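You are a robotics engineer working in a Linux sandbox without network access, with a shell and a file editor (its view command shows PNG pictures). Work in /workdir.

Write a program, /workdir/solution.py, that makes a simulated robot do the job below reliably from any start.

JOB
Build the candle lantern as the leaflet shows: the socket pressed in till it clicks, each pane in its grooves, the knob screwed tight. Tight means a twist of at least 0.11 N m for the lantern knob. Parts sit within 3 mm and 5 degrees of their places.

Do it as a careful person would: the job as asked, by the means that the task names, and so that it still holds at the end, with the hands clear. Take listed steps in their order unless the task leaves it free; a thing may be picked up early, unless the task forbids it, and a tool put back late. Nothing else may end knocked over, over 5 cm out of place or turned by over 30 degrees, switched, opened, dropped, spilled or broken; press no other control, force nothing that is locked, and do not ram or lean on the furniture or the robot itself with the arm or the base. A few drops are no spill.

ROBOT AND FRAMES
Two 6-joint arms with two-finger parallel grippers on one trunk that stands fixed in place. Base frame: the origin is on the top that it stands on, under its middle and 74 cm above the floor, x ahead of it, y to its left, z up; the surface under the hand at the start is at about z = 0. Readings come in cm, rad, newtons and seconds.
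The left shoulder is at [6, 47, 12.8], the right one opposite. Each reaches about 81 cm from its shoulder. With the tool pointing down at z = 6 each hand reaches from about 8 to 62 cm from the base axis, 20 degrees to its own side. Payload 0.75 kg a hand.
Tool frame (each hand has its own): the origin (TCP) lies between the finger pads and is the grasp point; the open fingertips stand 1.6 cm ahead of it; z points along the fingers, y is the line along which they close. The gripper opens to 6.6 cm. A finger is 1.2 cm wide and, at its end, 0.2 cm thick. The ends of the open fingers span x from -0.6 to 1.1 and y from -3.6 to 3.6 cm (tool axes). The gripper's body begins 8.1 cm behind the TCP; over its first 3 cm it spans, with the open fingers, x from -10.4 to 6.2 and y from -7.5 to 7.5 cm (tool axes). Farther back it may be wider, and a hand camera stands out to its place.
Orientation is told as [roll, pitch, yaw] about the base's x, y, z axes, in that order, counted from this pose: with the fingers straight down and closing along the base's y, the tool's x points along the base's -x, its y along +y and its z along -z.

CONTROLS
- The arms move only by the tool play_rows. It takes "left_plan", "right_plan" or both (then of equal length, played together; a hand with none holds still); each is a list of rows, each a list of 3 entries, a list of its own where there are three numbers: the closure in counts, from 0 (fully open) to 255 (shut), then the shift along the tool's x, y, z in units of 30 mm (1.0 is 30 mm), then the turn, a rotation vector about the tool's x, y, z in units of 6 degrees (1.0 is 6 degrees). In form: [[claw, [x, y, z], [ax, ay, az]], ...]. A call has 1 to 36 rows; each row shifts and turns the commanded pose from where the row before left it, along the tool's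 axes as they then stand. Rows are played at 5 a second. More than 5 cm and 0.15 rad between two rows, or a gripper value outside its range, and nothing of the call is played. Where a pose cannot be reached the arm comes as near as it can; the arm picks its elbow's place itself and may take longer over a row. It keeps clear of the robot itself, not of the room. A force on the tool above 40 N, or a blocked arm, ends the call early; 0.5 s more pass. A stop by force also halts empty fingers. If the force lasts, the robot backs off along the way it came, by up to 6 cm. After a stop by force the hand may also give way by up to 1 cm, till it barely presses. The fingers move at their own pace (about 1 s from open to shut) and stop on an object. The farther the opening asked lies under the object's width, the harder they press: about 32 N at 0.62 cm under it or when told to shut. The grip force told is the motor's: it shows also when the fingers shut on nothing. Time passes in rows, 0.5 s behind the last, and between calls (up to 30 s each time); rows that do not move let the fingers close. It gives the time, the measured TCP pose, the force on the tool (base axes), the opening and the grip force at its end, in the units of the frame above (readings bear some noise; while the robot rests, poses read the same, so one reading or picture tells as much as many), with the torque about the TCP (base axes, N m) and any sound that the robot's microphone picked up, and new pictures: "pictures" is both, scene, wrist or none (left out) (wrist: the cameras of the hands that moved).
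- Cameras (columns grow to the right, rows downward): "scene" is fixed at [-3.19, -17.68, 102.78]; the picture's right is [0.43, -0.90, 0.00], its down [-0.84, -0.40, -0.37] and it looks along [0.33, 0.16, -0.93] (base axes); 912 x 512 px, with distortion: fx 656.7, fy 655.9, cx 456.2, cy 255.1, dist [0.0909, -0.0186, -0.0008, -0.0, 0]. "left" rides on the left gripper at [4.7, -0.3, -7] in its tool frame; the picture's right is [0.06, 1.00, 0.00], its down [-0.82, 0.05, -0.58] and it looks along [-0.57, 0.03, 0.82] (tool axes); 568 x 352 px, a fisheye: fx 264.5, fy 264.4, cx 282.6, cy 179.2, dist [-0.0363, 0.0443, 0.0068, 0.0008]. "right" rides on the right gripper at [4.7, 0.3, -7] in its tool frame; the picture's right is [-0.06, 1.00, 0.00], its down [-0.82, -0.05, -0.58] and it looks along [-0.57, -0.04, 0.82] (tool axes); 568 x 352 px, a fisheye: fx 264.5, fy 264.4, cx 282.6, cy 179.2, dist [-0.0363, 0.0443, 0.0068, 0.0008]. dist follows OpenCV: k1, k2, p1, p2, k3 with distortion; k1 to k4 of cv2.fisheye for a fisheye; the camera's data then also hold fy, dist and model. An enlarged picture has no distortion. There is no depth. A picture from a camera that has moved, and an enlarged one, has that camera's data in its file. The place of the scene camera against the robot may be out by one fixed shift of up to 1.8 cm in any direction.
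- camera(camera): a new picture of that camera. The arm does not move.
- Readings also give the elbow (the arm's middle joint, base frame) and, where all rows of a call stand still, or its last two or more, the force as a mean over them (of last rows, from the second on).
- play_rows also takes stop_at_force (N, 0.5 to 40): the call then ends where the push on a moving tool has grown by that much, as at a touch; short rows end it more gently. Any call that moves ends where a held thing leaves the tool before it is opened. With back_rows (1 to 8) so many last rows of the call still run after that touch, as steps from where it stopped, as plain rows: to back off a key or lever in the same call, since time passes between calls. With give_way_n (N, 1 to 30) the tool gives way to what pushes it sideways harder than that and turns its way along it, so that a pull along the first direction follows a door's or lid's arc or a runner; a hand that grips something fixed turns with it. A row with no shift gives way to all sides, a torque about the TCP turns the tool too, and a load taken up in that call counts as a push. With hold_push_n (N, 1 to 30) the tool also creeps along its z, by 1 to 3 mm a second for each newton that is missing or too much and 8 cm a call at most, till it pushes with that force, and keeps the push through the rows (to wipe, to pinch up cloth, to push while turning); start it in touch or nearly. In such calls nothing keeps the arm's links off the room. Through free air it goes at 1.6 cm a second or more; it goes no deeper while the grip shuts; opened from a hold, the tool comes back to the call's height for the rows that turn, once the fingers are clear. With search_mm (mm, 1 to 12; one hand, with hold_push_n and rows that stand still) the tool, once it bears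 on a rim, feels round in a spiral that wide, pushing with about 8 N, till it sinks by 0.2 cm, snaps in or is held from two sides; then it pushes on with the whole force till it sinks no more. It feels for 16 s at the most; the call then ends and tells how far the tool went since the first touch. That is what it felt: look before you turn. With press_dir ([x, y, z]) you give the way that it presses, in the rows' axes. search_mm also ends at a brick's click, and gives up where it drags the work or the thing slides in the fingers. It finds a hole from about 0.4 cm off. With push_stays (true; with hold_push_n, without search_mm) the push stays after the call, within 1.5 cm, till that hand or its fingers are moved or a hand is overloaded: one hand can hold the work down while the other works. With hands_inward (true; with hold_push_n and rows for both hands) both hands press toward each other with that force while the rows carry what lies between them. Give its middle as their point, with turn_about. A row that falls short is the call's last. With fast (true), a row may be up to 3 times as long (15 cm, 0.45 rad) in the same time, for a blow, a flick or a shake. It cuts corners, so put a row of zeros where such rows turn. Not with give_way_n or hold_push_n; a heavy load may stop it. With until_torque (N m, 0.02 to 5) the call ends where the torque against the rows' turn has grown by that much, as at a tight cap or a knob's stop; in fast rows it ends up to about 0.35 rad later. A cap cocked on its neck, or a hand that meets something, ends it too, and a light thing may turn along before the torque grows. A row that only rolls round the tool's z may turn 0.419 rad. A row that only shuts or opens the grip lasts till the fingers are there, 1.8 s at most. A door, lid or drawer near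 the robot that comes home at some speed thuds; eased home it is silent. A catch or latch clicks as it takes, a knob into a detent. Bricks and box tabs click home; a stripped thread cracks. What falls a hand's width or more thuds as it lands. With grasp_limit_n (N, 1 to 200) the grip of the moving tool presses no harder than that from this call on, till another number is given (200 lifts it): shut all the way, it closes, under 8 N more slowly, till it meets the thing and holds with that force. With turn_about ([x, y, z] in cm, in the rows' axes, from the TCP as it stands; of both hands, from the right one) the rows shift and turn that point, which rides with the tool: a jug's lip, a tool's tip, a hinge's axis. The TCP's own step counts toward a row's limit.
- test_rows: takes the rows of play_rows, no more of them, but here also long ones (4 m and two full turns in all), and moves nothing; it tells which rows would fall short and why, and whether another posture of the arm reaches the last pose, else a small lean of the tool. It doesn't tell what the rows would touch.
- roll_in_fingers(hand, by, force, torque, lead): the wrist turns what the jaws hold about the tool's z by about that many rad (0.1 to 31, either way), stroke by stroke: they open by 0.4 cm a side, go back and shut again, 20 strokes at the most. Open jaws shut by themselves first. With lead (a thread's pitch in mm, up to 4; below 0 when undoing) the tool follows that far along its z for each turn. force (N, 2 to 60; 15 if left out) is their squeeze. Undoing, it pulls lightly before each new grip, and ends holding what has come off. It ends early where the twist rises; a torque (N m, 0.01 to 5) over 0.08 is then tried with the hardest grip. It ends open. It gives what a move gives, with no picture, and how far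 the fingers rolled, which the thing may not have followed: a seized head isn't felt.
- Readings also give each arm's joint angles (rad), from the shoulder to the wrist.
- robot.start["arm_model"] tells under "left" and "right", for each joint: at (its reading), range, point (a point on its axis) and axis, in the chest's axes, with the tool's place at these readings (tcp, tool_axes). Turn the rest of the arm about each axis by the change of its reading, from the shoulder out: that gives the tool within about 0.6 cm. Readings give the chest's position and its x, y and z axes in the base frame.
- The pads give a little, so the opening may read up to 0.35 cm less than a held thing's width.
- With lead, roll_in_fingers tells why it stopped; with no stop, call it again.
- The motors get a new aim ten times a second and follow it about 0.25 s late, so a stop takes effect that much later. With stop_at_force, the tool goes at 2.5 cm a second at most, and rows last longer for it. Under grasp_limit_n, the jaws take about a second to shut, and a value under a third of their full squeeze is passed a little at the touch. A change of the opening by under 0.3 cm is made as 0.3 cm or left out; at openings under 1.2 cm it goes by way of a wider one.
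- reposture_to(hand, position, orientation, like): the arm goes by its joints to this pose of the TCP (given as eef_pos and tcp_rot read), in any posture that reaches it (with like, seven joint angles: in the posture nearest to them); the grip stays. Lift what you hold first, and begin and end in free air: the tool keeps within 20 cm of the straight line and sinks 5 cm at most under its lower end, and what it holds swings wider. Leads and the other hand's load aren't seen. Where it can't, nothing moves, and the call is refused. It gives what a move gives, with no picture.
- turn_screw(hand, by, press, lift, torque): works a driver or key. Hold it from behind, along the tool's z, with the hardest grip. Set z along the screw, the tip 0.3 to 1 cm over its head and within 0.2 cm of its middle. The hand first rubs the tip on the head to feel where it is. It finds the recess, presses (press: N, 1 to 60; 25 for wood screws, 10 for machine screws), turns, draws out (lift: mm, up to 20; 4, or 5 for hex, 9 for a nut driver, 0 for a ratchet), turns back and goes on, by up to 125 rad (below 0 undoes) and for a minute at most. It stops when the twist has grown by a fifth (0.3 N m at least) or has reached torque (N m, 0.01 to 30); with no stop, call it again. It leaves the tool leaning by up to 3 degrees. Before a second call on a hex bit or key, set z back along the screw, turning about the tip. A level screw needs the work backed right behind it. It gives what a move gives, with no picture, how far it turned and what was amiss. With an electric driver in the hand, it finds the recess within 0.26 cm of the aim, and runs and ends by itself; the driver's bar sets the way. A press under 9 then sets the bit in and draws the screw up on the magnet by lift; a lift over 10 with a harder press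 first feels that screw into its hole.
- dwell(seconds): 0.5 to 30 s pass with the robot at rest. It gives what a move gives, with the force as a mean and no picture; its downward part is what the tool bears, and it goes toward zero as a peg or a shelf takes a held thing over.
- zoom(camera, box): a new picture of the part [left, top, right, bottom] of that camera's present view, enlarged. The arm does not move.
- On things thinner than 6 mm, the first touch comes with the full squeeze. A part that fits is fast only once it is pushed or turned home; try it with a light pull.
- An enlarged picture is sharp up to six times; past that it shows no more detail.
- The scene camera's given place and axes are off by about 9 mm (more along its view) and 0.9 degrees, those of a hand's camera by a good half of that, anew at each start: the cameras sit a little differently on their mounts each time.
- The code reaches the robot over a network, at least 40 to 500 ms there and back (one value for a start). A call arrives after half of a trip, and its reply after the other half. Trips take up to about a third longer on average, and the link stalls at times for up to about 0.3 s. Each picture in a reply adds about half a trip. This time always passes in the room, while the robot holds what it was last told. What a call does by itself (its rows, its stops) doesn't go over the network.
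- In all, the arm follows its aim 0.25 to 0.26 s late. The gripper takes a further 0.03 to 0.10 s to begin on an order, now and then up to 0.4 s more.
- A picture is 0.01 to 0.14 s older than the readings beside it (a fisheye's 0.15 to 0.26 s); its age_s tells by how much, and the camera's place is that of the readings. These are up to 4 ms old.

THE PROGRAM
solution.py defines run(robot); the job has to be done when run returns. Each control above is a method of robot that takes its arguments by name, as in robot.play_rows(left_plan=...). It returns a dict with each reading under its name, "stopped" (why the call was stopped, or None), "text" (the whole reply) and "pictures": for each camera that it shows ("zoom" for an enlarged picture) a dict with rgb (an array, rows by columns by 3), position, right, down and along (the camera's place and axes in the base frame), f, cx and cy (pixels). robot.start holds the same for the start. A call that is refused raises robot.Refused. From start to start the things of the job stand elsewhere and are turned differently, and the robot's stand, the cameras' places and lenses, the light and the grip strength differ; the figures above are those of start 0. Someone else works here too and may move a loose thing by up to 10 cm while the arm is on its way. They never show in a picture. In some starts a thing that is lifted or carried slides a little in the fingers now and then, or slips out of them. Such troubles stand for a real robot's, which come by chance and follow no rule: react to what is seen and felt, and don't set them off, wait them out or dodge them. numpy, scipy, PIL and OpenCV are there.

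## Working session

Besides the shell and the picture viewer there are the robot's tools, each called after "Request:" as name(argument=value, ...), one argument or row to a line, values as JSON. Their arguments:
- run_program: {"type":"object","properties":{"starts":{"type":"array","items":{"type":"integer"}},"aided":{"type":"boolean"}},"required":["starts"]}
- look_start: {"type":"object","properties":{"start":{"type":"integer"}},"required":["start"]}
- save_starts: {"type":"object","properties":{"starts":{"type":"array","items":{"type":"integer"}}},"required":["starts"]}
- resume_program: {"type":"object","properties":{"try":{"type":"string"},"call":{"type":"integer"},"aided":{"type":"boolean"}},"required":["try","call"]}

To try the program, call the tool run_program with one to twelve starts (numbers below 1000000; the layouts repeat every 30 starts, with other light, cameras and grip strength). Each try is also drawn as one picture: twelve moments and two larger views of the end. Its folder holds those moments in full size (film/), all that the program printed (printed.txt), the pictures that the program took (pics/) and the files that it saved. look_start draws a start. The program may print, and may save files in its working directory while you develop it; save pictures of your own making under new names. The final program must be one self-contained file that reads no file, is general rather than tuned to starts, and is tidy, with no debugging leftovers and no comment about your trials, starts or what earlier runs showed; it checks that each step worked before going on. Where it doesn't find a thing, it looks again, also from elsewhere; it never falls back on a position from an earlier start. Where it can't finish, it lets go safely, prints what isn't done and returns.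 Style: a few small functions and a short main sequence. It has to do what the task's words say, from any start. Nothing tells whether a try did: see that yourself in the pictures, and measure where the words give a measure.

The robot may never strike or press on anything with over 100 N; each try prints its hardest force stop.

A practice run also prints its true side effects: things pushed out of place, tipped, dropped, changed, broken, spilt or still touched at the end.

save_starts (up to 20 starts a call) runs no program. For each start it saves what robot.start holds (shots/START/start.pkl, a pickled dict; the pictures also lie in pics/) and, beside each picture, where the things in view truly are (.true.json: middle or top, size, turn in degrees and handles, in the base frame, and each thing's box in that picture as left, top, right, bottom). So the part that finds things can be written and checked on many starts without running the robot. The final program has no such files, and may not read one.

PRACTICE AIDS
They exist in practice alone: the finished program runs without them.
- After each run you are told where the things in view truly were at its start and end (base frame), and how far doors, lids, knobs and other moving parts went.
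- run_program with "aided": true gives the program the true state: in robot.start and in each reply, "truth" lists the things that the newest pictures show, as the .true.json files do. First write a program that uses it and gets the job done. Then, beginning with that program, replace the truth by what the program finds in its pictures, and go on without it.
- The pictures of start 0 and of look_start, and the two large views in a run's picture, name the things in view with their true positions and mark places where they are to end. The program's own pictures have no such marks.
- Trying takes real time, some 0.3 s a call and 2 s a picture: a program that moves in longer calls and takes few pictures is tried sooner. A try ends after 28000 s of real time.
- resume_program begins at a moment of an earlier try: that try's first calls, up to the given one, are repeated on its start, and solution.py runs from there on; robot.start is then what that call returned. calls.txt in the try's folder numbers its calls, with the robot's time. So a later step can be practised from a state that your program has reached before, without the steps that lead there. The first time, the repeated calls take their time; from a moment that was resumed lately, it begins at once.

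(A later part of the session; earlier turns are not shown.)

```bash
cd /workdir && sed -n 1,480p lantern.py
```

```text
"""Builds the candle lantern. Lengths are in cm; poses are 4x4 matrices in the base frame."""
from collections import namedtuple
from functools import cached_property

import cv2
import numpy as np
from scipy.spatial.transform import Rotation

QUARTER = np.pi / 2
DOWN = np.diag([-1.0, 1.0, -1.0])


class Trouble(Exception):
    """A step did not work out."""


# ---------------------------------------------------------------- geometry

def frame(p=(0, 0, 0), R=np.eye(3)):
    T = np.eye(4)
    T[:3, :3], T[:3, 3] = R, p
    return T


def rot(v):
    return cv2.Rodrigues(np.array(v, float))[0]


def rotvec(T):
    return Rotation.from_matrix(T[:3, :3]).as_rotvec()


def spin(yaw, p=(0, 0, 0)):
    return frame(p, rot([0, 0, yaw]))


def tool(p, yaw=0.0, lean=0.0):
    return frame(p, rot([0, 0, yaw]) @ rot([0, lean, 0]) @ DOWN)


def inv(T):
    return frame(-T[:3, :3].T @ T[:3, 3], T[:3, :3].T)


def apply(T, P):
    return np.asarray(P, float) @ T[:3, :3].T + T[:3, 3]


def place(T, pieces):
    return [apply(T, piece) for piece in pieces]


def raised(T, dz):
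    return frame((0, 0, dz)) @ T


def nudged(T, step):
    return frame(T[:3, 3] + step[:3], rot(step[3:]) @ T[:3, :3])


def offset(T, start):
    return np.r_[T[:3, 3] - start[:3, 3], rotvec(T @ inv(start))]


def heading(T):
    return np.arctan2(-T[0, 1], T[1, 1])


def upright(T):
    return spin(heading(T), T[:3, 3])


def norm(v):
    return np.linalg.norm(v, axis=-1)


def wrap(angle):
    return (angle + np.pi) % (2 * np.pi) - np.pi


# ---------------------------------------------------------------- the kit

def block(hx, hy, z0, z1, x=0.0, y=0.0):
    return np.array([[x + a * hx, y + b * hy, z] for a in (-1, 1) for b in (-1, 1) for z in (z0, z1)])


def turned(*profile):
    a = np.arange(48) * np.pi / 24
    return np.vstack([np.c_[r * np.cos(a), r * np.sin(a), np.full(48, z)] for r, z in profile])


def fingers(gap, up=0.0):
    """Both fingers in the tool frame, from that far above their tips."""
    one = np.array([[x, gap / 2 + y, 1.6 - s] for s in (up, 6.8)
                    for x in (-0.24 - 0.338 * s, 0.74 + 0.22 * s) for y in (0.089 * s, 0.22 + 0.393 * s)])
    return [one, one * [1, -1, 1]]


# A tone weighs log(red, green, blue) so that the part is brighter than what lies behind it.
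BLUE, BRASS, RED, PALE, DARK = (-1, 0, 1), (0, 1, -1), (2, -2, 0), (-1.5, 0, 1.5), (0, -1, 0)
# A colour is a range of log(red / green), log(blue / green) and log(green), less those of the table.
LIGHT_BLUE = (-0.6, 0.3, -0.9), (-0.27, 0.7, 0.9)
WOOD = (-0.09, -0.14, -0.9), (0.09, 0.14, 0.6)
HOLE = (-9, -9, -9), (9, 9, -0.85)
ROW = (np.arange(4) - 1.5) * 4.6

# pieces: convex hulls, from the middle of the foot; sides: turns that look alike; grasp: y and z of the TCP
Part = namedtuple("Part", "pieces tone colour sides grasp width", defaults=(1, None, 0))
PARTS = {
    "base": Part([block(5.6, 5.6, 0, 2.2)], BLUE, LIGHT_BLUE, 4, (3.83, 3.0), 3.55),
    "socket": Part([turned((2.1, 0), (2.1, 2.6))], BRASS, ((-0.1, -2, -2), (0.5, -0.42, 1)), 24, (0, 3.05), 4.2),
    "candle": Part([turned((1.8, 0), (1.8, 5))], PALE, ((-0.27, 0.1, -0.2), (-0.07, 0.36, 1)), 24, (0, 4.7), 3.6),
    "post": Part([block(0.8, 0.8, 0, 10)], BLUE, LIGHT_BLUE, 1, (0, 9.7), 1.6),
    "pane": Part([block(3.55, 0.15, 0, 7.8)], RED, None, 2, (0, 7.6), 0.3),
    "crown": Part([block(5.6, 1.465, 0, 1.8, y=s) for s in (-4.135, 4.135)]
                  + [block(1.465, 5.6, 0, 1.8, x=s) for s in (-4.135, 4.135)], BLUE, LIGHT_BLUE, 4, (4.135, 2.0), 2.93),
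    "roof": Part([np.vstack([block(5.2, 5.2, 0.6, 0.8), block(1.6, 1.6, 2.5, 2.6)]), turned((1.6, 2.6), (1.6, 4.45))],
                 DARK, ((-0.33, 0.15, -2), (-0.1, 0.45, -0.45)), 4, (0, 4.6), 3.2),
    "cowl": Part([turned((2.5, 0), (2.5, 0.1), (0.8, 0.9)), turned((0.8, 0.9), (0.8, 1.6))],
                 RED, ((0.13, -0.6, -1.6), (0.6, 0.05, 0.8)), 24, (0, 2.45), 1.6),
    "knob": Part([turned((0.8, 0), (0.8, 0.7)), turned((1.27, 0.7), (1.27, 1.8), (0.75, 2.3))],
                 BRASS, ((0, -1.3, -1), (0.24, -0.2, 1)), 24, (0, 2.3), 2.6),
    "posts": Part([block(0.8, 0.8, 2, 10.5, y=y) for y in ROW], BLUE, LIGHT_BLUE),
    "panes": Part([block(3.55, 0.15, 2, 8.3, y=y) for y in ROW], RED, ((0.12, -1, -1), (0.6, -0.1, 0.4))),
}
PARTS.update({f"{kind} {k + 1}": PARTS[kind] for kind in ("post", "pane") for k in range(4)})
LOOSE = ("base", "socket", "candle", "crown", "roof", "cowl", "knob")
RACKS = {"posts": block(1.6, 9.2, 0, 2), "panes": block(4.8, 9.2, 0, 2)}

# The leaflet's steps: the part, its seat from the foot of the base, and how far above that it first meets the lantern.
STEPS = ([("socket", frame((0, 0, 1.1)), 1.1), ("candle", frame((0, 0, 1.4)), 2.3)]
         + [(f"post {k + 1}", spin(k * QUARTER) @ frame((4, -4, 1.0)), 1.2) for k in range(4)]
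         + [(f"pane {k + 1}", spin(k * QUARTER) @ frame((0, -4, 2.2)), 8.8) for k in range(4)]
         + [("crown", frame((0, 0, 10.2)), 0.8), ("roof", frame((0, 0, 11.35)), 0.6),
            ("cowl", frame((0, 0, 15.75)), 2.35), ("knob", frame((0, 0, 18.0)), 0.15)])


# ---------------------------------------------------------------- seeing

def sample(image, u, outside=0.0):
    grid = np.ascontiguousarray(u, np.float32).reshape(len(u), -1, 2)
    values = cv2.remap(image, grid, None, cv2.INTER_LINEAR, borderValue=[outside] * 4)
    return values.reshape(u.shape[:-1] + image.shape[2:])


def within(colours, colour):
    return np.all((colours > colour[0]) & (colours < colour[1]), axis=-1)


class View:
    """A picture, the pose of its camera and the pieces that hide a part of it."""

    def __init__(self, picture, camera, hidden=()):
        self.picture, self.camera, self.hidden = picture, camera, list(hidden)
        self.log = np.log(picture["rgb"].astype(np.float32) + 6)

    def pixels(self, P):
        x, y, z = apply(inv(self.camera), P).T
        lens = self.picture
        if lens.get("model") == "fisheye":
            r = np.hypot(x, y) + 1e-9
            angle = np.minimum(np.arctan2(r, z), 1.5)
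            scale = angle * np.polyval(np.r_[lens["dist"][::-1], 1], angle ** 2) / r
        else:
            scale = 1 / np.maximum(z, 0.5)
        return np.c_[lens["f"] * x * scale + lens["cx"], lens.get("fy", lens["f"]) * y * scale + lens["cy"]]

    def contour(self, piece):
        """Points along the silhouette of a convex piece, with their pixels and outward normals."""
        hull = cv2.convexHull(self.pixels(piece).astype(np.float32), returnPoints=False).ravel()
        ring = piece[np.r_[hull, hull[0]]]
        along = np.r_[0, np.cumsum(np.minimum(norm(np.diff(self.pixels(ring), axis=0)), 600))]
        s = np.linspace(0, along[-1], max(24, int(along[-1] / 4)), endpoint=False) + 0.5
        P, ahead = (np.column_stack([np.interp(s + d, along, c) for c in ring.T]) for d in (0, 0.01))
        u = self.pixels(P)
        tangent = self.pixels(ahead) - u
        return P, u, np.c_[tangent[:, 1], -tangent[:, 0]] / (norm(tangent)[:, None] + 1e-12)

    def mask(self, pieces, grow=0):
        mask = np.zeros(self.log.shape[:2], np.uint8)
        for piece in pieces:
            cv2.fillPoly(mask, [np.round(self.contour(piece)[1] * 8).astype(np.int32)], 1, shift=3)
        return cv2.dilate(mask, np.ones((2 * grow + 1,) * 2, np.uint8))

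    def outline(self, pieces, blocked):
        """The silhouette of several pieces together, and the share of it that is in sight."""
        P, u, n = (np.vstack(c) for c in zip(*map(self.contour, pieces)))
        outer = sample(self.mask(pieces), u + 2.5 * n) == 0
        keep = outer & (sample(blocked, u, 1) == 0)
        return P[keep], u[keep], n[keep], keep.sum() / max(outer.sum(), 1)

    @cached_property
    def chroma(self):
        return cv2.GaussianBlur(self.log @ np.float32([[1, 0, 0], [-1, -1, 1], [0, 1, 0]]), (0, 0), 0.7)

    @cached_property
    def wood(self):
        bare = within(self.chroma, ((0.2, -0.57, 3.8), (0.4, -0.31, 6)))
        return np.median(self.chroma[bare], axis=0) if bare.any() else np.float32([0.3, -0.44, 4.8])

    def shows(self, colour):
        return within(self.chroma - self.wood, colour)

    def on_plane(self, image, grid):
        u = self.pixels(grid.reshape(-1, 3)).reshape(*grid.shape[:2], 2)
        return sample(np.uint8(image) & (1 - self.mask(self.hidden, 2)), u)


def search(view, shade, blocked, pieces, T, reach, turns):
    """The shift over the table and the turn at which an outline meets the most edges."""
    radius = reach * view.picture["f"] / norm(T[:3, 3] - view.camera[:3, 3])
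    step = max(radius / 12, 1.0)
    slope = np.dstack(np.gradient(cv2.GaussianBlur(shade, (0, 0), step / 1.5))[::-1]) * (1 - blocked[..., None]) * (1 + step)
    shifts = np.mgrid[-radius:radius + 0.1:step, -radius:radius + 0.1:step].reshape(2, -1).T
    most, best = 0, T
    for G in (T @ spin(turn) for turn in turns):
        P, u, n, _ = view.outline(place(G, pieces), blocked * 0)
        if len(P) >= 10:
            few = slice(None, None, len(P) // 80 + 1)
            votes = np.clip(-(sample(slope, u[few, None] + shifts) * n[few, None]).sum(2), -0.1, 0.2).mean(0)
            J = (view.pixels(P.mean(0) + np.eye(3)[:2] * 0.1) - view.pixels(P.mean(0)[None])).T / 0.1
            if votes.max() > most:
                most, best = votes.max(), frame(np.r_[np.linalg.solve(J, shifts[votes.argmax()]), 0]) @ G
    return best


def edges(shade, u, n, span):
    """The steepest fall of the shade along each normal, and whether it is a clear one."""
    s = np.arange(-span - 2, span + 3)
    profile = sample(shade, u[:, None] + s[:, None] * n[:, None])
    fall = (profile[:, :-2] - profile[:, 2:]) / 2
    i, k = (fall * np.exp(-(s[1:-1] / span) ** 2 / 2))[:, 1:-1].argmax(1) + 1, np.arange(len(u))
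    a, b, c = fall[k, i - 1], fall[k, i], fall[k, i + 1]
    distance = s[i + 1] + np.clip((a - c) / np.minimum(a - 2 * b + c, -1e-6) / 2, -1, 1)
    return u + distance[:, None] * n, (b > 0.03) & (b >= a) & (b >= c)


def fit(view, pieces, tone, T, spread, reach=0, turns=(0,), hidden=()):
    """Lays the outline of a model on the picture. Gives its pose and the shares of it that match and are in sight."""
    shade = view.log @ np.float32(tone)
    if tone == BRASS:
        shade = np.minimum(shade, 0.45 - view.wood[1])
    shade = cv2.GaussianBlur(shade, (0, 0), 1.0)
    blocked = view.mask(view.hidden + list(hidden), 4)
    blocked[:3] = blocked[-3:] = blocked[:, :3] = blocked[:, -3:] = 1
    if reach:
        T = search(view, shade, blocked, pieces, T, reach, turns)
    start, prior = T, 1 / np.array(spread) ** 2
    for span in (14, 8, 5, 3, 3):
        P, u, n, seen = view.outline(place(T, pieces), blocked)
        if len(P) < 10:
            return T, 0.0, 0.0
        edge, clear = edges(shade, u, n, span)
        P = apply(inv(T), P)

        def miss(T):
            return ((view.pixels(apply(T, P)) - edge) * n).sum(1)
        for _ in range(4):
            r = miss(T)
            J = np.array([(miss(nudged(T, e * 1e-4)) - r) / 1e-4 for e in np.eye(6)]).T
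            w = clear / (1 + (4 * r / span) ** 2) / (span / 3) ** 2
            T = nudged(T, -np.linalg.solve(J.T @ (J * w[:, None]) + np.diag(prior), J.T @ (w * r) + prior * offset(T, start)))
    slack = max(1.2, 0.035 * view.picture["f"] / norm(apply(T, P.mean(0)) - view.camera[:3, 3]))
    facing = np.round(np.arctan2(*n.T) * 4 / np.pi).astype(int) % 8
    return T, np.average(clear & (abs(miss(T)) < slack), weights=1 / np.maximum(np.bincount(facing), 8)[facing]), seen


def best_fit(view, pieces, tone, guesses, spread, **options):
    """The fit that matches best, of those from several guesses. The first guess is favoured."""
    fits = [fit(view, pieces, tone, guesses[0], spread, **options)]
    if fits[0][1] < 0.9:
        fits += [fit(view, pieces, tone, T, spread, **options) for T in guesses[1:]]
    return max(fits, key=lambda f: f[1] - 0.06 * (f is not fits[0]) - 0.03 * norm(offset(f[0], fits[0][0]) * [1, 1, 1, 5, 5, 5]))


def likeness(view, name, T):
    """How well the colours inside, around and at the middle of an outline suit the part."""
    part, free = PARTS[name], view.mask(view.hidden, 3) == 0
    pieces, own, wood = place(T, part.pieces), view.shows(part.colour), view.shows(WOOD)

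    def share(of, region):
        return of[region & free].mean() if (region & free).any() else 0.5
    score = share(own, view.mask(pieces) > 0) * share(wood, view.mask(pieces, 7) > view.mask(pieces, 3))
    if name in ("base", "crown"):
        score *= share(wood if name == "crown" else ~wood, view.mask(place(T, [block(1, 1, 1, 1.1)])) > 0)
    if name == "knob":
        score *= np.exp(-25 * share(view.shows(HOLE), view.mask(place(T, [turned((0.7, 1), (0.7, 2))])) > 0))
    return score


def sightings(view, name):
    """Scores and poses of the patches in a view that could be the part."""
    part, corners = PARTS[name], np.vstack(PARTS[name].pieces)
    grid = np.mgrid[-36:36:0.25, -36:36:0.25, 0:1][..., 0].transpose(1, 2, 0) + np.r_[view.camera[:2, 3], corners[:, 2].mean()]
    patches = cv2.morphologyEx(view.on_plane(view.shows(part.colour), grid), cv2.MORPH_OPEN, np.ones((2, 2)))
    labels = cv2.connectedComponents(cv2.dilate(patches, np.ones((1, 17 if name in RACKS else 1))))[1]
    sizes = np.bincount(labels.ravel())[1:] / 16 / (0.8 * np.ptp(corners[:, 0]) * np.ptp(corners[:, 1]))
    found = []
    for k in 1 + np.flatnonzero(abs(np.log(sizes)) < 1.1):
        T, match, seen = fit(view, part.pieces, part.tone, frame(grid[labels == k].mean(0) * [1, 1, 0]),
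                             [2, 2, 0.7, 0.04, 0.04, 0.1], 3, np.arange(12 if part.sides == 4 else 1) * QUARTER / 12)
        if seen > 0.5:
            found.append((match * seen ** 0.5 * likeness(view, name, T) * np.exp(-(T[2, 3] / 2.5) ** 2), T))
    return found


# ---------------------------------------------------------------- an arm

JOINTS = [0, 1, 3, 4, 5, 6]
WRIST = (0, 0, -20)
FRICTION = np.array([1.5, 12, 8, 3, 4, 3.5]) / 1000


class Arm:
    """Moves one arm along joint paths, making up for its friction and for the lean of its wrist."""

    def __init__(self, robot, name, obstacles):
        self.robot, self.name, self.side, self.obstacles = robot, name, 1 if name == "left" else -1, obstacles
        model, chest = robot.start["arm_model"][name], np.array(robot.start["chest position"])
        self.axes = np.array(model["axis"])[JOINTS]
        self.axes /= norm(self.axes)[:, None]
        self.points = np.array(model["point"])[JOINTS] + chest
        self.q0, self.limits = np.array(model["at"])[JOINTS], np.array(model["range"])[JOINTS]
        self.T0 = frame(model["tcp"] + chest, Rotation.from_matrix(np.array(model["tool_axes"]).T).as_matrix())
        self.shoulder, self.lens = self.points[1], robot.start["pictures"][name]
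        self.claw, self.lean, self.way, self.load, self.heard = 0, np.zeros(2), np.zeros(6), [], ""
        self.read(robot.start)
        self.aim = self.q
        axes = Rotation.from_matrix(np.c_[self.lens["right"], self.lens["down"], self.lens["along"]]).as_matrix()
        self.eye = inv(self.T) @ frame(self.lens["position"], axes)

    def read(self, reply):
        self.reply, self.gap = reply, reply[self.name + "_finger_gap"]
        self.heard += str(reply.get("heard", ""))
        told = frame(reply[self.name + "_eef_pos"], Rotation.from_euler("xyz", reply[self.name + "_tcp_rot"]).as_matrix() @ DOWN)
        self.q = np.array(reply[self.name + "_joint angles"])[JOINTS]
        T, J = self.chain(self.q)
        self.q = self.q + np.linalg.solve(J.T @ J + 1e-3 * np.eye(6), J.T @ offset(told, T))

    def chain(self, q):
        T, axes, points = np.eye(4), [], []
        for axis, point, angle in zip(self.axes, self.points, q - self.q0):
            axes.append(T[:3, :3] @ axis)
            points.append(apply(T, point))
            T = T @ frame(point - rot(axis * angle) @ point, rot(axis * angle))
        T = T @ self.T0
        return T, np.c_[np.cross(axes, T[:3, 3] - np.array(points)), axes].T

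    def pose(self, q):
        T, J = self.chain(q)
        return nudged(T, np.r_[0, 0, 0, J[3:, 3:5] @ self.lean])

    @property
    def T(self):
        return self.pose(self.q)

    def ik(self, goal, q):
        for _ in range(25):
            T, J = self.chain(q)
            error = offset(goal, nudged(T, np.r_[0, 0, 0, J[3:, 3:5] @ self.lean]))
            if norm(error[:3]) < 0.003 and norm(error[3:]) < 1e-4:
                return q if np.all((q > self.limits[:, 0] + 0.05) & (q < self.limits[:, 1] - 0.05)) else None
            step = np.linalg.lstsq(J, error, rcond=None)[0]
            q = q + step / max(1, abs(step).max() / 0.4)
        return None

    def bearing(self, T):
        return np.arctan2(*(T[:2, 3] - self.shoulder[:2])[::-1])

    def level(self, T):
        """Learns the lean of the wrist from the seen pose of a level thing, and gives that pose anew."""
        seen = inv(self.T) @ T
        for _ in range(3):
            axes, error = self.chain(self.q)[1][3:5, 3:5], np.cross((self.T @ seen)[:3, 2], [0, 0, 1])[:2]
            self.lean = self.lean + np.linalg.solve(axes.T @ axes + 0.01 * np.eye(2), axes.T @ error)
        return upright(self.T @ seen)

    def play(self, commands, **options):
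        rows = []
        for a, b in zip([self.aim] + commands, commands):
            step = offset(self.chain(b)[0], self.chain(a)[0])
            poses = [self.chain(q)[0] for q in np.linspace(a, b, 2 + int(max(norm(step[:3]) / 4.5, norm(step[3:]) / 0.14)))]
            steps = [inv(before) @ after for before, after in zip(poses, poses[1:])]
            rows += [[self.claw, list(s[:3, 3] / 3), list(rotvec(s) / np.radians(6))] for s in steps]
        self.aim = commands[-1]
        for i in range(0, len(rows), 36):
            self.read(self.robot.play_rows(**{self.name + "_plan": rows[i:i + 36]}, **options))
            if self.reply["stopped"]:
                self.aim = self.q
                if "left the tool" in self.reply["stopped"]:
                    self.load = []
                    raise Trouble("a part slipped from the fingers")
                break

    def follow(self, path, trust=1.0, **options):
        """Leads each joint by its friction; that share of the miss that is trusted is made up for from now on."""
        commands = []
        for a, b in zip([self.q] + path, path):
            self.way = np.where(abs(b - a) > 1e-4, np.sign(b - a), self.way)
            commands.append(b + self.way * FRICTION)
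        self.play(commands + commands[-1:], **options)
        if not self.reply["stopped"]:
            self.aim = self.aim + trust * (self.q - path[-1])
        elif trust:
            raise Trouble("the arm met something")

    def joints(self, poses):
        path = [self.q]
        for T in poses:
            path.append(self.ik(T, path[-1]))
            if path[-1] is None:
                raise Trouble("a pose is out of reach")
        return path[1:]

    def move(self, goal, pace=2.5, **options):
        step = offset(goal, self.T)
        self.follow(self.joints(nudged(self.T, s * step) for s in eased(max(norm(step[:3]) / pace, norm(step[3:]) / 0.1))), **options)

    def roll(self, T):
        return wrap(heading(T) - self.bearing(T))

    def stretch(self, T):
        return norm(apply(T, WRIST) - self.shoulder)

    def drawn_in(self, T, limit=58.0):
        """The pose, shifted along the arm as far as it takes to reach it."""
        *out, up = apply(T, WRIST) - self.shoulder
        reach = np.clip(norm(out), 19, np.sqrt(limit ** 2 - up ** 2))
        return frame(np.r_[np.multiply(out, reach / norm(out) - 1), 0]) @ T

    def route(self, goal, height):
        """Poses that lead up, across and round the mast, and down to the goal."""
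        limit = max(58, self.stretch(self.T), self.stretch(goal))
        up, down = ([T] + [self.drawn_in(raised(T, s * rise), limit) for s in eased(abs(rise) / 2.5) if rise > 0]
                    for T in (self.T, goal) for rise in [height - T[2, 3]])
        a, b = (np.r_[T[:3, 3], self.roll(T), rotvec(spin(-heading(T)) @ T @ frame(R=DOWN))] for T in (up[-1], down[-1]))
        across = []
        for s in eased(max(norm(b[:3] - a[:3]) / 3, norm(b[3:] - a[3:]) / 0.1)):
            p, turn = (a + s * (b - a))[:3], (a + np.clip(1.4 * s - 0.2, 0, 1) * (b - a))[3:]
            p[:2] *= 1 + max(18 / norm(p[:2]) - 1, 0) * min(1, 5 * s, 5 * (1 - s))
            across.append(self.drawn_in(spin(self.bearing(frame(p)) + turn[0], p) @ frame(R=rot(turn[1:]) @ DOWN), limit))
        return up[1:], across[:-1], down[::-1]

    def travel(self, goal):
        """Goes by the lowest route that keeps clear of all things, also of one that has been moved unseen."""
        tops, lowest = self.obstacles(), 9.5 + max([1.6] + [piece[:, 2].max() for piece in self.load])
        options = []
        for height in np.arange(lowest, 33, 2.5):
            up, across, down = self.route(goal, height)
            options.append((sum(max(2.5 - self.clearance(tops, T), 0) ** 2 for T in across) + height / 50, up + across + down))
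            if options[-1][0] < 1:
                break
        self.follow(self.joints(min(options, key=lambda option: option[0])[1]))

    def clearance(self, tops, G, gap=None):
        """The distance from the hand and its load, coming down to the pose G, to the nearest of these points."""
        half = (self.gap if gap is None else gap) / 2
        P = apply(inv(G), tops[norm(tops[:, :2] - G[:2, 3]) < 16])
        boxes = [block(1.1, half + 1, 0, 1.6, 0.2), block(2.3, half + 2.6, -2, -1.2), block(2, 3, -6, -5.8, 5),
                 block(3, 7.8, -8, -7.8), block(5.3, 4, -9, -8.1, -5.3)] + self.load
        return min(norm(np.maximum(np.maximum(box.min(0) - (0, 0, 99) - P, P - box.max(0)), 0)).min(initial=9) for box in boxes)

    def strain(self, G, tops, gap=None):
        """What speaks against working at the pose G: a stretched arm, a wound-up wrist, things in the way."""
        stretch, roll = self.stretch(raised(G, 4)), abs(self.roll(G))
        if stretch > 59.6 or roll > 2.8:
            return 1000 + stretch
        return max(stretch - 55, 0) ** 2 / 2 + stretch / 50 + roll ** 2 / 4 + 8 * max(2 - self.clearance(tops, G, gap), 0) ** 2

    def land(self, goal, tolerance=0.05):
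        """Comes down on the goal from the same side each time, until it is met."""
        for attempt in range(10):
            start, end = self.joints([raised(goal, 1.2), goal]) + np.array([[0.008, 0, 0, 0.015, 0, 0.015], [0] * 6])
            self.follow([(self.q + start) / 2, start, start] + list(np.linspace(start, end, 4)[1:]), max(1 / (1 + attempt), 0.3))
            if self.misplaced(goal) < tolerance + attempt * 0.006:
                break

    def sink(self, z):
        """Goes on straight down from a landing, to that height."""
        step = self.joints([raised(self.T, z - self.T[2, 3])])[0] - self.q
```

```bash
cd /workdir && sed -n '481,$p' lantern.py
```

```text
        self.play(list(self.aim + np.outer([0.25, 0.5, 0.75, 1, 1], step)))

    def misplaced(self, goal):
        """How far to the side the low points of the load, or the TCP, are from where they would be at the goal."""
        P = np.vstack(self.load + [np.zeros((0 if self.load else 1, 3))])
        P = P[P[:, 2] > P[:, 2].max() - 0.7]
        return norm((apply(self.T, P) - apply(goal, P))[:, :2]).max()

    def grip(self, gap):
        self.claw = float(np.clip(255 * (1 - gap / 6.6), 0, 255))
        self.play([self.aim])

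    def view(self, picture, q=None):
        T = self.pose(self.q if q is None else q)
        return View(picture, T @ self.eye, place(T, fingers(self.gap)))

    def look(self, pieces=None):
        """The whole picture, or an enlarged one of these pieces."""
        if pieces is None:
            return self.view(self.robot.camera(camera=self.name)["pictures"][self.name])
        u, size = self.view(self.lens).pixels(np.vstack(pieces)), self.lens["rgb"].shape[1::-1]
        middle, half = (u.min(0) + u.max(0)) / 2, np.maximum(np.ptp(u, axis=0) / 2 + 25, 70)
        corner = np.clip(middle - half, 0, np.subtract(size, 140))
        box = np.r_[corner, np.clip(middle + half, corner + 140, size)].astype(int).tolist()
        return self.view(self.robot.zoom(camera=self.name, box=box)["pictures"]["zoom"])

    def calibrate(self):
        """Finds where the camera truly sits from the outline of the fingers."""
        self.grip(3.3)
        for x, y in ((26, 25), (20, 18), (32, 30), (18, 28)):
            self.travel(tool((x, y * self.side, 26), -self.side * QUARTER / 2))
            view = self.look(place(self.T, [block(2, 4, 1, 2)]))
            for reach in (1.8, 0, 0):
                view.hidden = place(self.T, fingers(self.gap, 4.5))
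                T, match, _ = fit(view, fingers(self.gap), DARK, self.T, [0.5, 0.5, 0.5, 0.002, 0.002, 0.003], reach)
                view.camera = self.T @ inv(T) @ view.camera
            if match > 0.85:
                self.eye = inv(self.T) @ view.camera
                return self.grip(6.6)
        raise Trouble("the fingers are not seen")

    def park(self):
        self.travel(tool((26, 55 * self.side, 30), -self.side * QUARTER / 2))


def eased(length):
    s = np.linspace(0, 1, int(length) + 3)[1:]
    return s / 2 + (1 - np.cos(np.pi * s)) / 4


# ---------------------------------------------------------------- the table

CELL = 0.5
GRID = np.mgrid[-15:75:CELL, -80:60:CELL, 0:1][..., 0].transpose(1, 2, 0)
MAST = turned((2.8, 0), (2.8, 80))
SURVEY = {"left": (38, 28, 18, 8), "right": (-9, -20, -31, -42, -53, -64)}


def stamp(heights, pieces, grow=0):
    """Enters the tops of these pieces in a height map."""
    for piece in pieces:
        cells = np.zeros(heights.shape, np.uint8)
        cv2.fillConvexPoly(cells, cv2.convexHull(np.int32(np.round((piece - GRID[0, 0])[:, 1::-1] / CELL))), 1)
        heights = np.maximum(heights, cv2.dilate(cells, np.ones((2 * int(grow / CELL) + 1,) * 2)) * piece[:, 2].max())
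    return heights


def room(taken):
    return cv2.distanceTransform(np.uint8(~taken), cv2.DIST_L2, 5) * CELL


def turns_of(name):
    return [spin(2 * np.pi * k / PARTS[name].sides) for k in range(PARTS[name].sides)]


class Table:
    """What is known of the things on the table, and the hands that fetch them."""

    def __init__(self, robot):
        self.arms = self.left, self.right = Arm(robot, "left", self.tops), Arm(robot, "right", self.tops)
        self.where, self.built, self.busy, self.site, self.source = {}, {}, None, None, None
        self.fixed = stamp(np.full(GRID.shape[:2], 0.0), [MAST])

    def use(self, arm):
        if self.busy not in (None, arm):
            self.busy.park()
        self.busy = arm
        return arm

    def sweep(self):
        shots = []
        for arm in self.arms:
            self.use(arm).grip(6.6)
            for y in SURVEY[arm.name]:
                arm.travel(tool((25, y, 32), -arm.side * QUARTER))
                shots.append((arm, arm.look().picture, arm.q))
        return shots

    def spotted(self, views, name):
        """Notes the best sighting of a part, if there is one. One on top of another thing counts for less."""
        others = self.tops([name])[:, :2]
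        found = [(score * (1 if norm(others - T[:2, 3]).min() > 0.6 else 0.4), T) for view in views for score, T in sightings(view, name)]
        score, T = max(found, key=lambda f: f[0], default=(0, None))
        if score > 0.18:
            self.where[name] = on_table(T)
        return score > 0.18

    def recognise(self, shots, names):
        views = [arm.view(picture, q) for arm, picture, q in shots]
        for name in names:
            if not self.spotted(views, name):
                raise Trouble(f"the {name} is not seen")
        return views

    def chart(self, shots):
        """Notes all parts. Whatever else is not bare table is taken to rise steeply from its rim."""
        bare = np.zeros(GRID.shape[:2], bool)
        for view in self.recognise(shots, tuple(RACKS) + LOOSE):
            wood = cv2.erode(np.uint8(view.shows(WOOD)), np.ones((3, 3)))
            bare |= (view.on_plane(wood, GRID) > 0) & (norm(GRID[..., :2] - view.camera[:2, 3]) < 48)
        bare |= stamp(self.fixed * 0, self.pieces(self.where), 3) > 0
        heights = np.minimum(3 * room(bare), 27) * cv2.morphologyEx(np.uint8(~bare), cv2.MORPH_OPEN, np.ones((5, 5)))
        self.fixed = stamp(heights, [MAST] + [apply(self.where[rack], RACKS[rack]) for rack in RACKS])

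    def explore(self):
        self.right.park()
        for arm in self.arms:
            self.use(arm).calibrate()
        shots = self.sweep()
        self.chart(shots)
        for arm, name in ((self.right, "roof"), (self.left, "posts")):
            T = self.where[name]
            self.use(arm).travel(arm.drawn_in(tool(T[:3, 3] + (0, 0, 17), 0 if name in RACKS else arm.bearing(T))))
            self.measure(arm, name, 5)
        self.chart(shots)
        for rack in RACKS:
            T = self.where.pop(rack)
            self.where.update({f"{rack[:-1]} {4 - k}": T @ frame((0, y, 0.5)) for k, y in enumerate(ROW)})

    def pieces(self, names):
        return [piece for name in names for piece in place(self.where[name], PARTS[name].pieces)]

    def lantern(self, names=None):
        """The pieces of the parts built so far, from the foot of the base."""
        return [piece for name in (self.built if names is None else names) for piece in place(self.built[name], PARTS[name].pieces)]

    def heights(self, without=()):
        pieces = self.pieces(set(self.where) - set(without))
        return stamp(self.fixed, pieces + (place(self.where["base"], self.lantern()) if self.built and "base" not in without else []))

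    def tops(self, without=()):
        heights = self.heights(without)
        return np.c_[GRID[heights > 0][:, :2], heights[heights > 0]]

    def measure(self, arm, name, reach=2.5):
        """Looks closely at a part where it is thought to be. With no reach, it has been measured just before."""
        part, was = PARTS[name], self.where[name]
        racked = name not in LOOSE and name not in RACKS
        pieces = [np.maximum(piece, (-9, -9, 1.5)) for piece in part.pieces] if racked else part.pieces
        view = arm.look(place(was, pieces))
        flat = reach and (part.sides == 4 or name == "posts")
        spread = [1, 1, 1, 0.05, 0.05, 0.1] if flat else [1, 1, 0.3, 0.01, 0.01, 0.05] if racked else [1, 1, 0.2, 0.003, 0.003, 0.003]
        T, match, seen = fit(view, pieces, part.tone, was, spread, reach, np.arange(-2, 3) * 0.06 if flat else (0,))
        if match < 0.4 or seen < 0.3 or abs(T[2, 3] - was[2, 3]) > 1.5 or (reach and not racked and likeness(view, name, T) < 0.3):
            raise Trouble(f"the {name} is not where it was")
        self.where[name] = arm.level(T) if flat else upright(T)

    def find_again(self, arm, name):
        """Looks for a part around where it was, then all over the table."""
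        arm.grip(6.6)
        was = self.where[name]
        for turn in (0, 1.2, -1.2):
            arm.travel(arm.drawn_in(tool(was[:3, 3] + (0, 0, 27), arm.bearing(was) + turn)))
            if self.spotted([arm.look()], name):
                return
        self.recognise(self.sweep(), [name])

    def best_grasp(self, name, arms, detour=0):
        """The arm and the pose of its hand on the part that suit best. All but an upright left hand cost the detour."""
        part, tops = PARTS[name], self.tops([name])
        holds = [turn @ tool((0, *part.grasp), yaw, lean) @ frame((-0.25 * (name != "knob"), 0, 0)) for turn in turns_of(name)
                 for yaw in ((0, np.pi) if part.grasp[0] else (QUARTER / 2,) if name == "roof" else (0,))
                 for lean in (0, -0.15, -0.3, -0.45, 0.15, 0.3)]

        def cost(arm, hold):
            return (arm.strain(self.where[name] @ hold, tops, opening(name)) + 12 * norm(hold[:2, 2])
                    + 0.5 * (arm is not self.busy) + detour * (arm is not self.left or hold[2, 2] > -0.999))
        return min(((arm, hold) for arm in arms for hold in holds), key=lambda choice: cost(*choice))

    def pick(self, name, arm, hold):
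        """Looks at a part from above and again from close by, closes the hand on it and lifts it."""
        part = PARTS[name]
        over = np.vstack(part.pieces)[:, 2].max() + 2 - part.grasp[1]
        self.use(arm).grip(6.6)
        side = frame((0, 3 * name.startswith("pane"), 0))
        arm.travel(arm.drawn_in(raised(self.where[name] @ hold @ side, 11 if part.sides == 4 else 6), 59))
        self.measure(arm, name)
        arm.grip(opening(name))
        arm.land(raised(self.where[name] @ hold, over), 0.1)
        if name in LOOSE:
            self.measure(arm, name, 0)
        take(arm, name, self.where[name], hold)
        self.source = name, self.where.pop(name)
        arm.move(raised(arm.T, 2.2), 1)

    def carry(self, name, choose, deliver):
        """Picks a part up and delivers it, trying again after each mishap."""
        for tries_left in range(5, -1, -1):
            grasp = None if self.busy.load else choose()
            try:
                if grasp:
                    self.pick(name, *grasp)
                return deliver(self.busy)
            except Trouble as trouble:
                print(f"{name}: {trouble}")
                if not tries_left:
                    raise
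                self.recover(self.busy, name)

    def recover(self, arm, name):
        """Rises clear; a part that is not in the hand is looked for."""
        if not holds(arm, name):
            let_go(arm, name)
        arm.move(arm.drawn_in(raised(arm.T, 3), 59.5), trust=0)
        if not arm.load and (name in LOOSE or name not in self.where):
            self.where.setdefault(name, on_table(arm.T))
            self.find_again(arm, name)

    def spot(self, name, arms, need, reserved=(), loose=0.5):
        """The place that these arms reach best with that much room around it; loose parts count by the weight given."""
        cost = norm(GRID - self.where.get(name, arms[0].T)[:3, 3]) / 200 + np.maximum(need + 10 - norm(GRID), 0) / 2
        for arm in arms:
            reach = norm(GRID[..., :2] - arm.shoulder[:2])
            cost = cost + np.maximum(abs(reach - 36) - 7, 0) ** 2 / 60 + 5 * np.maximum(reach - 54, 0)
        for weight, without in ((4, LOOSE), (loose, [name])):
            taken = self.heights(without) > 0
            for other in list(reserved) + [self.site] * (self.site is not None):
                taken |= norm(GRID - other[:3, 3]) < 8
            cost = cost + weight * np.maximum(need - room(taken), 0)
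        cost = cost + 2 * np.maximum(10.5 - room(self.heights(LOOSE[1:]) > 7.5), 0)
        return frame(GRID[np.unravel_index(cost.argmin(), cost.shape)])

    def vacate(self, spot, need, keep):
        for name in LOOSE:
            if name != keep and name not in self.built and name in self.where and norm(self.where[name][:2, 3] - spot[:2, 3]) < need + radius(name) - 1.5:
                self.shift(name, self.arms, lambda arm: self.spot(name, [arm], radius(name) + 3.5, [spot], 4))

    def shift(self, name, arms, target, turns=None):
        """Carries a part to another place on the table."""
        self.carry(name, lambda: self.best_grasp(name, arms), lambda arm: self.set_down(arm, name, target(arm), turns))

    def set_down(self, arm, name, spot, turns=None):
        tops = self.tops()
        goal = min((spot @ turn @ inv(arm.held) for turn in turns or turns_of("socket")),
                   key=lambda G: arm.strain(G, tops, opening(name)))
        arm.travel(raised(goal, 2.5))
        arm.move(raised(goal, -0.3), 1, trust=0)
        if not holds(arm, name):
            raise Trouble("the hand is empty")
        self.where[name] = on_table(arm.T @ arm.held)
        let_go(arm, name)
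        arm.move(raised(arm.T, 4))

    def bring(self, name):
        """Gets a part to where the left hand can take it straight from above, and gives that grasp."""
        if name not in LOOSE:
            return self.best_grasp(name, [self.left])
        for detour in (8, 30, 100):
            arm, hold = self.best_grasp(name, self.arms, detour)
            if arm is self.left and hold[2, 2] < -0.999:
                return arm, hold
            dock = self.spot(name, [self.left] + [arm] * (arm is self.right), radius(name) + 3)
            self.vacate(dock, radius(name) + 3, name)
            self.shift(name, [arm], lambda arm: dock)
        raise Trouble(f"the {name} could not be brought over")

    def set_base(self):
        site = self.spot("base", [self.left], 11.5, [self.spot("crown", self.arms, 11, loose=0)])
        self.site = site @ spin(self.left.bearing(site) + QUARTER / 2)
        self.vacate(self.site, 12, "base")
        self.carry("base", lambda: self.bring("base"), lambda arm: self.set_down(arm, "base", self.site, turns_of("base")))
        self.built["base"] = np.eye(4)

    def sight(self, arm, reach=0.0):
        """Notes the pose of the lantern as the hand's camera sees it."""
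        names = ["roof"] if "roof" in self.built else [name for name in self.built if PARTS[name].tone == BLUE]
        T, pieces = self.where["base"], self.lantern(names)
        view = arm.look(place(T, self.lantern(names[-1:] if "crown" in self.built else ["base"] if len(self.built) < 7 else names)))
        spread = [0.5, 0.5, 0.3, 0.02, 0.02, 0.05] if reach else [0.3, 0.3, 0.05, 0.002, 0.002, 0.004]
        T, match, seen = fit(view, pieces, PARTS[names[0]].tone, T, spread, reach, hidden=place(arm.T, arm.load))
        if match < 0.5:
            raise Trouble("the lantern is not seen")
        self.where["base"] = arm.level(T)

    def inspect(self, arm, name):
        """Finds how the part truly sits in the hand."""
        view = arm.look(place(arm.T, arm.load))
        view = View(view.picture, arm.eye, fingers(arm.gap))
        behind = place(inv(arm.T) @ self.where["base"], self.lantern()) if PARTS[name].tone in (BLUE, PALE) else ()
        T, match, seen = fit(view, arm.load, PARTS[name].tone, np.eye(4), [0.2, 0.04, 0.1, 0.01, 0.02, 0.01], hidden=behind)
        if match > 0.4:
            hold_as(arm, name, T @ arm.held)

    def put(self, name, seat, entry):
        """Lines the held part up over its seat and pushes it home."""
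        arm, part = self.left, PARTS[name]
        if part.sides == 24:
            hold_as(arm, name, arm.held @ spin(QUARTER / 2 - heading(frame(R=DOWN) @ arm.held)))
        tops, aside = self.tops(["base"]), {"candle": 9, "crown": 9, "roof": 9}.get(name, -4)

        def goal(height, aside=0.0, turn=np.eye(4)):
            G = raised(self.where["base"] @ seat @ turn @ inv(arm.held), height)
            return G @ frame((0, aside if (inv(G) @ self.where["base"])[1, 3] > -1 else -aside, 0))
        seat = seat @ min(turns_of("base" if part.sides == 24 else name),
                          key=lambda turn: arm.strain(goal(0, 0, turn), tops) + arm.strain(goal(entry + 2, aside, turn), tops))
        arm.travel(goal(entry + 2, aside))
        self.inspect(arm, name)
        self.sight(arm, 1.5)
        for attempt in range(4):
            if name in ("crown", "roof"):
                arm.move(goal(entry + 1, 3.5))
            elif attempt == 0:
                arm.land(goal(entry + 0.4), 0.4)
            else:
                arm.move(goal(entry + 0.6))
            self.sight(arm)
            arm.land(frame(np.r_[np.random.normal(0, 0.02 * attempt, 2), 0]) @ goal(entry + 0.4))
            if insert(arm, goal(0), entry) and holds(arm, name):
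                self.built[name] = seat
                return
            arm.move(goal(entry + 1), 1, trust=0)
        raise Trouble(f"the {name} does not go in")

    def install(self, name, seat, entry):
        arm = self.left
        self.carry(name, lambda: self.bring(name), lambda arm: self.put(name, seat, entry))
        if name == "knob":
            screw(arm)
        let_go(arm, name)
        arm.move(raised(arm.T, 4))
        if name == "socket":
            self.sight(arm)
            self.press_socket()

    def withdraw(self):
        """Puts back what is still held and takes the hand away."""
        try:
            if self.busy.load:
                self.set_down(self.busy, *self.source, [np.eye(4)])
            self.busy.park()
        except Trouble as trouble:
            print(f"The hand is not parked: {trouble}.")

    def press_socket(self):
        """Presses on the socket's floor with the shut fingers, harder each time, till it clicks."""
        arm = self.left
        floor = tool(self.where["base"][:3, 3] + (0, 0, 3), heading(arm.T)) @ frame((-0.25, 0, 0))
        arm.grip(0)
        arm.land(raised(floor, 2.8), 0.1)
        for depth in (0.6, 1.1, 1.6, 2.1):
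            if "snap" not in arm.heard:
                arm.move(raised(floor, -depth), 0.6, trust=0)
        arm.move(raised(floor, 5))
        if "snap" not in arm.heard:
            raise Trouble("the socket did not click")


def on_table(T):
    return spin(heading(T), T[:3, 3] * [1, 1, 0])


def radius(name):
    return norm(np.vstack(PARTS[name].pieces)[:, :2]).max()


def opening(name):
    return min(PARTS[name].width + (1.3 if PARTS[name].tone == BLUE else 2), 6.6)


def hold_as(arm, name, held):
    arm.held, arm.load = held, place(held, PARTS[name].pieces)


def take(arm, name, T, hold):
    """Comes down round a part at T and closes the hand on it."""
    goal = T @ hold
    arm.move(goal, 1, trust=0)
    if abs(arm.T[2, 3] - goal[2, 3]) > 0.1:
        arm.move(raised(goal, np.clip(goal[2, 3] - arm.T[2, 3], -0.3, 0.3)), trust=0)
    if arm.T[2, 3] > goal[2, 3] + 0.5:
        raise Trouble("the fingers landed on something")
    arm.grip(0)
    if not holds(arm, name):
        raise Trouble("the hand is empty")
    seen = inv(arm.T) @ T
    hold_as(arm, name, frame((seen[0, 3], inv(hold)[1, 3], seen[2, 3]), inv(hold)[:3, :3]))


def insert(arm, home, entry):
    """Goes down to the pose home in stages, as long as nothing is in the way. Tells whether it got there."""
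    def above():
        return arm.T[2, 3] - home[2, 3]
    arm.sink(home[2, 3] + entry - 0.7)
    if above() > max(entry - 0.35, 0.45):
        return False
    for height in np.r_[np.arange(entry - 2.7, 0.4, -2), -0.5]:
        arm.move(raised(home, height), 0.6, trust=0)
        if above() > max(height, 0) + 0.45:
            return False
    return True


def screw(arm):
    """Runs the held knob down its stud and tightens it."""
    rolled = 0
    for _ in range(5):
        arm.read(arm.robot.roll_in_fingers(hand=arm.name, by=31, force=15, torque=0.16, lead=1))
        arm.aim, rolled = arm.q, rolled + arm.reply["fingers rolled"]
        if arm.reply["stopped"]:
            break
    if "torque asked for" not in str(arm.reply["stopped"]) or rolled < 20:
        raise Trouble("the knob did not come tight")


def holds(arm, name):
    return arm.claw == 255 and -0.45 < arm.gap - PARTS[name].width < 0.25 and arm.gap > 0.08


def let_go(arm, name):
    arm.grip(opening(name))
    arm.load = []


def run(robot):
    table = Table(robot)
    try:
        table.explore()
        table.set_base()
        for step in STEPS:
            table.install(*step)
        print("The lantern is built.")
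    except (Trouble, robot.Refused) as trouble:
        print(f"Stopped: {trouble}. Not done:", ", ".join(name for name, *_ in STEPS if name not in table.built))
    table.withdraw()
```

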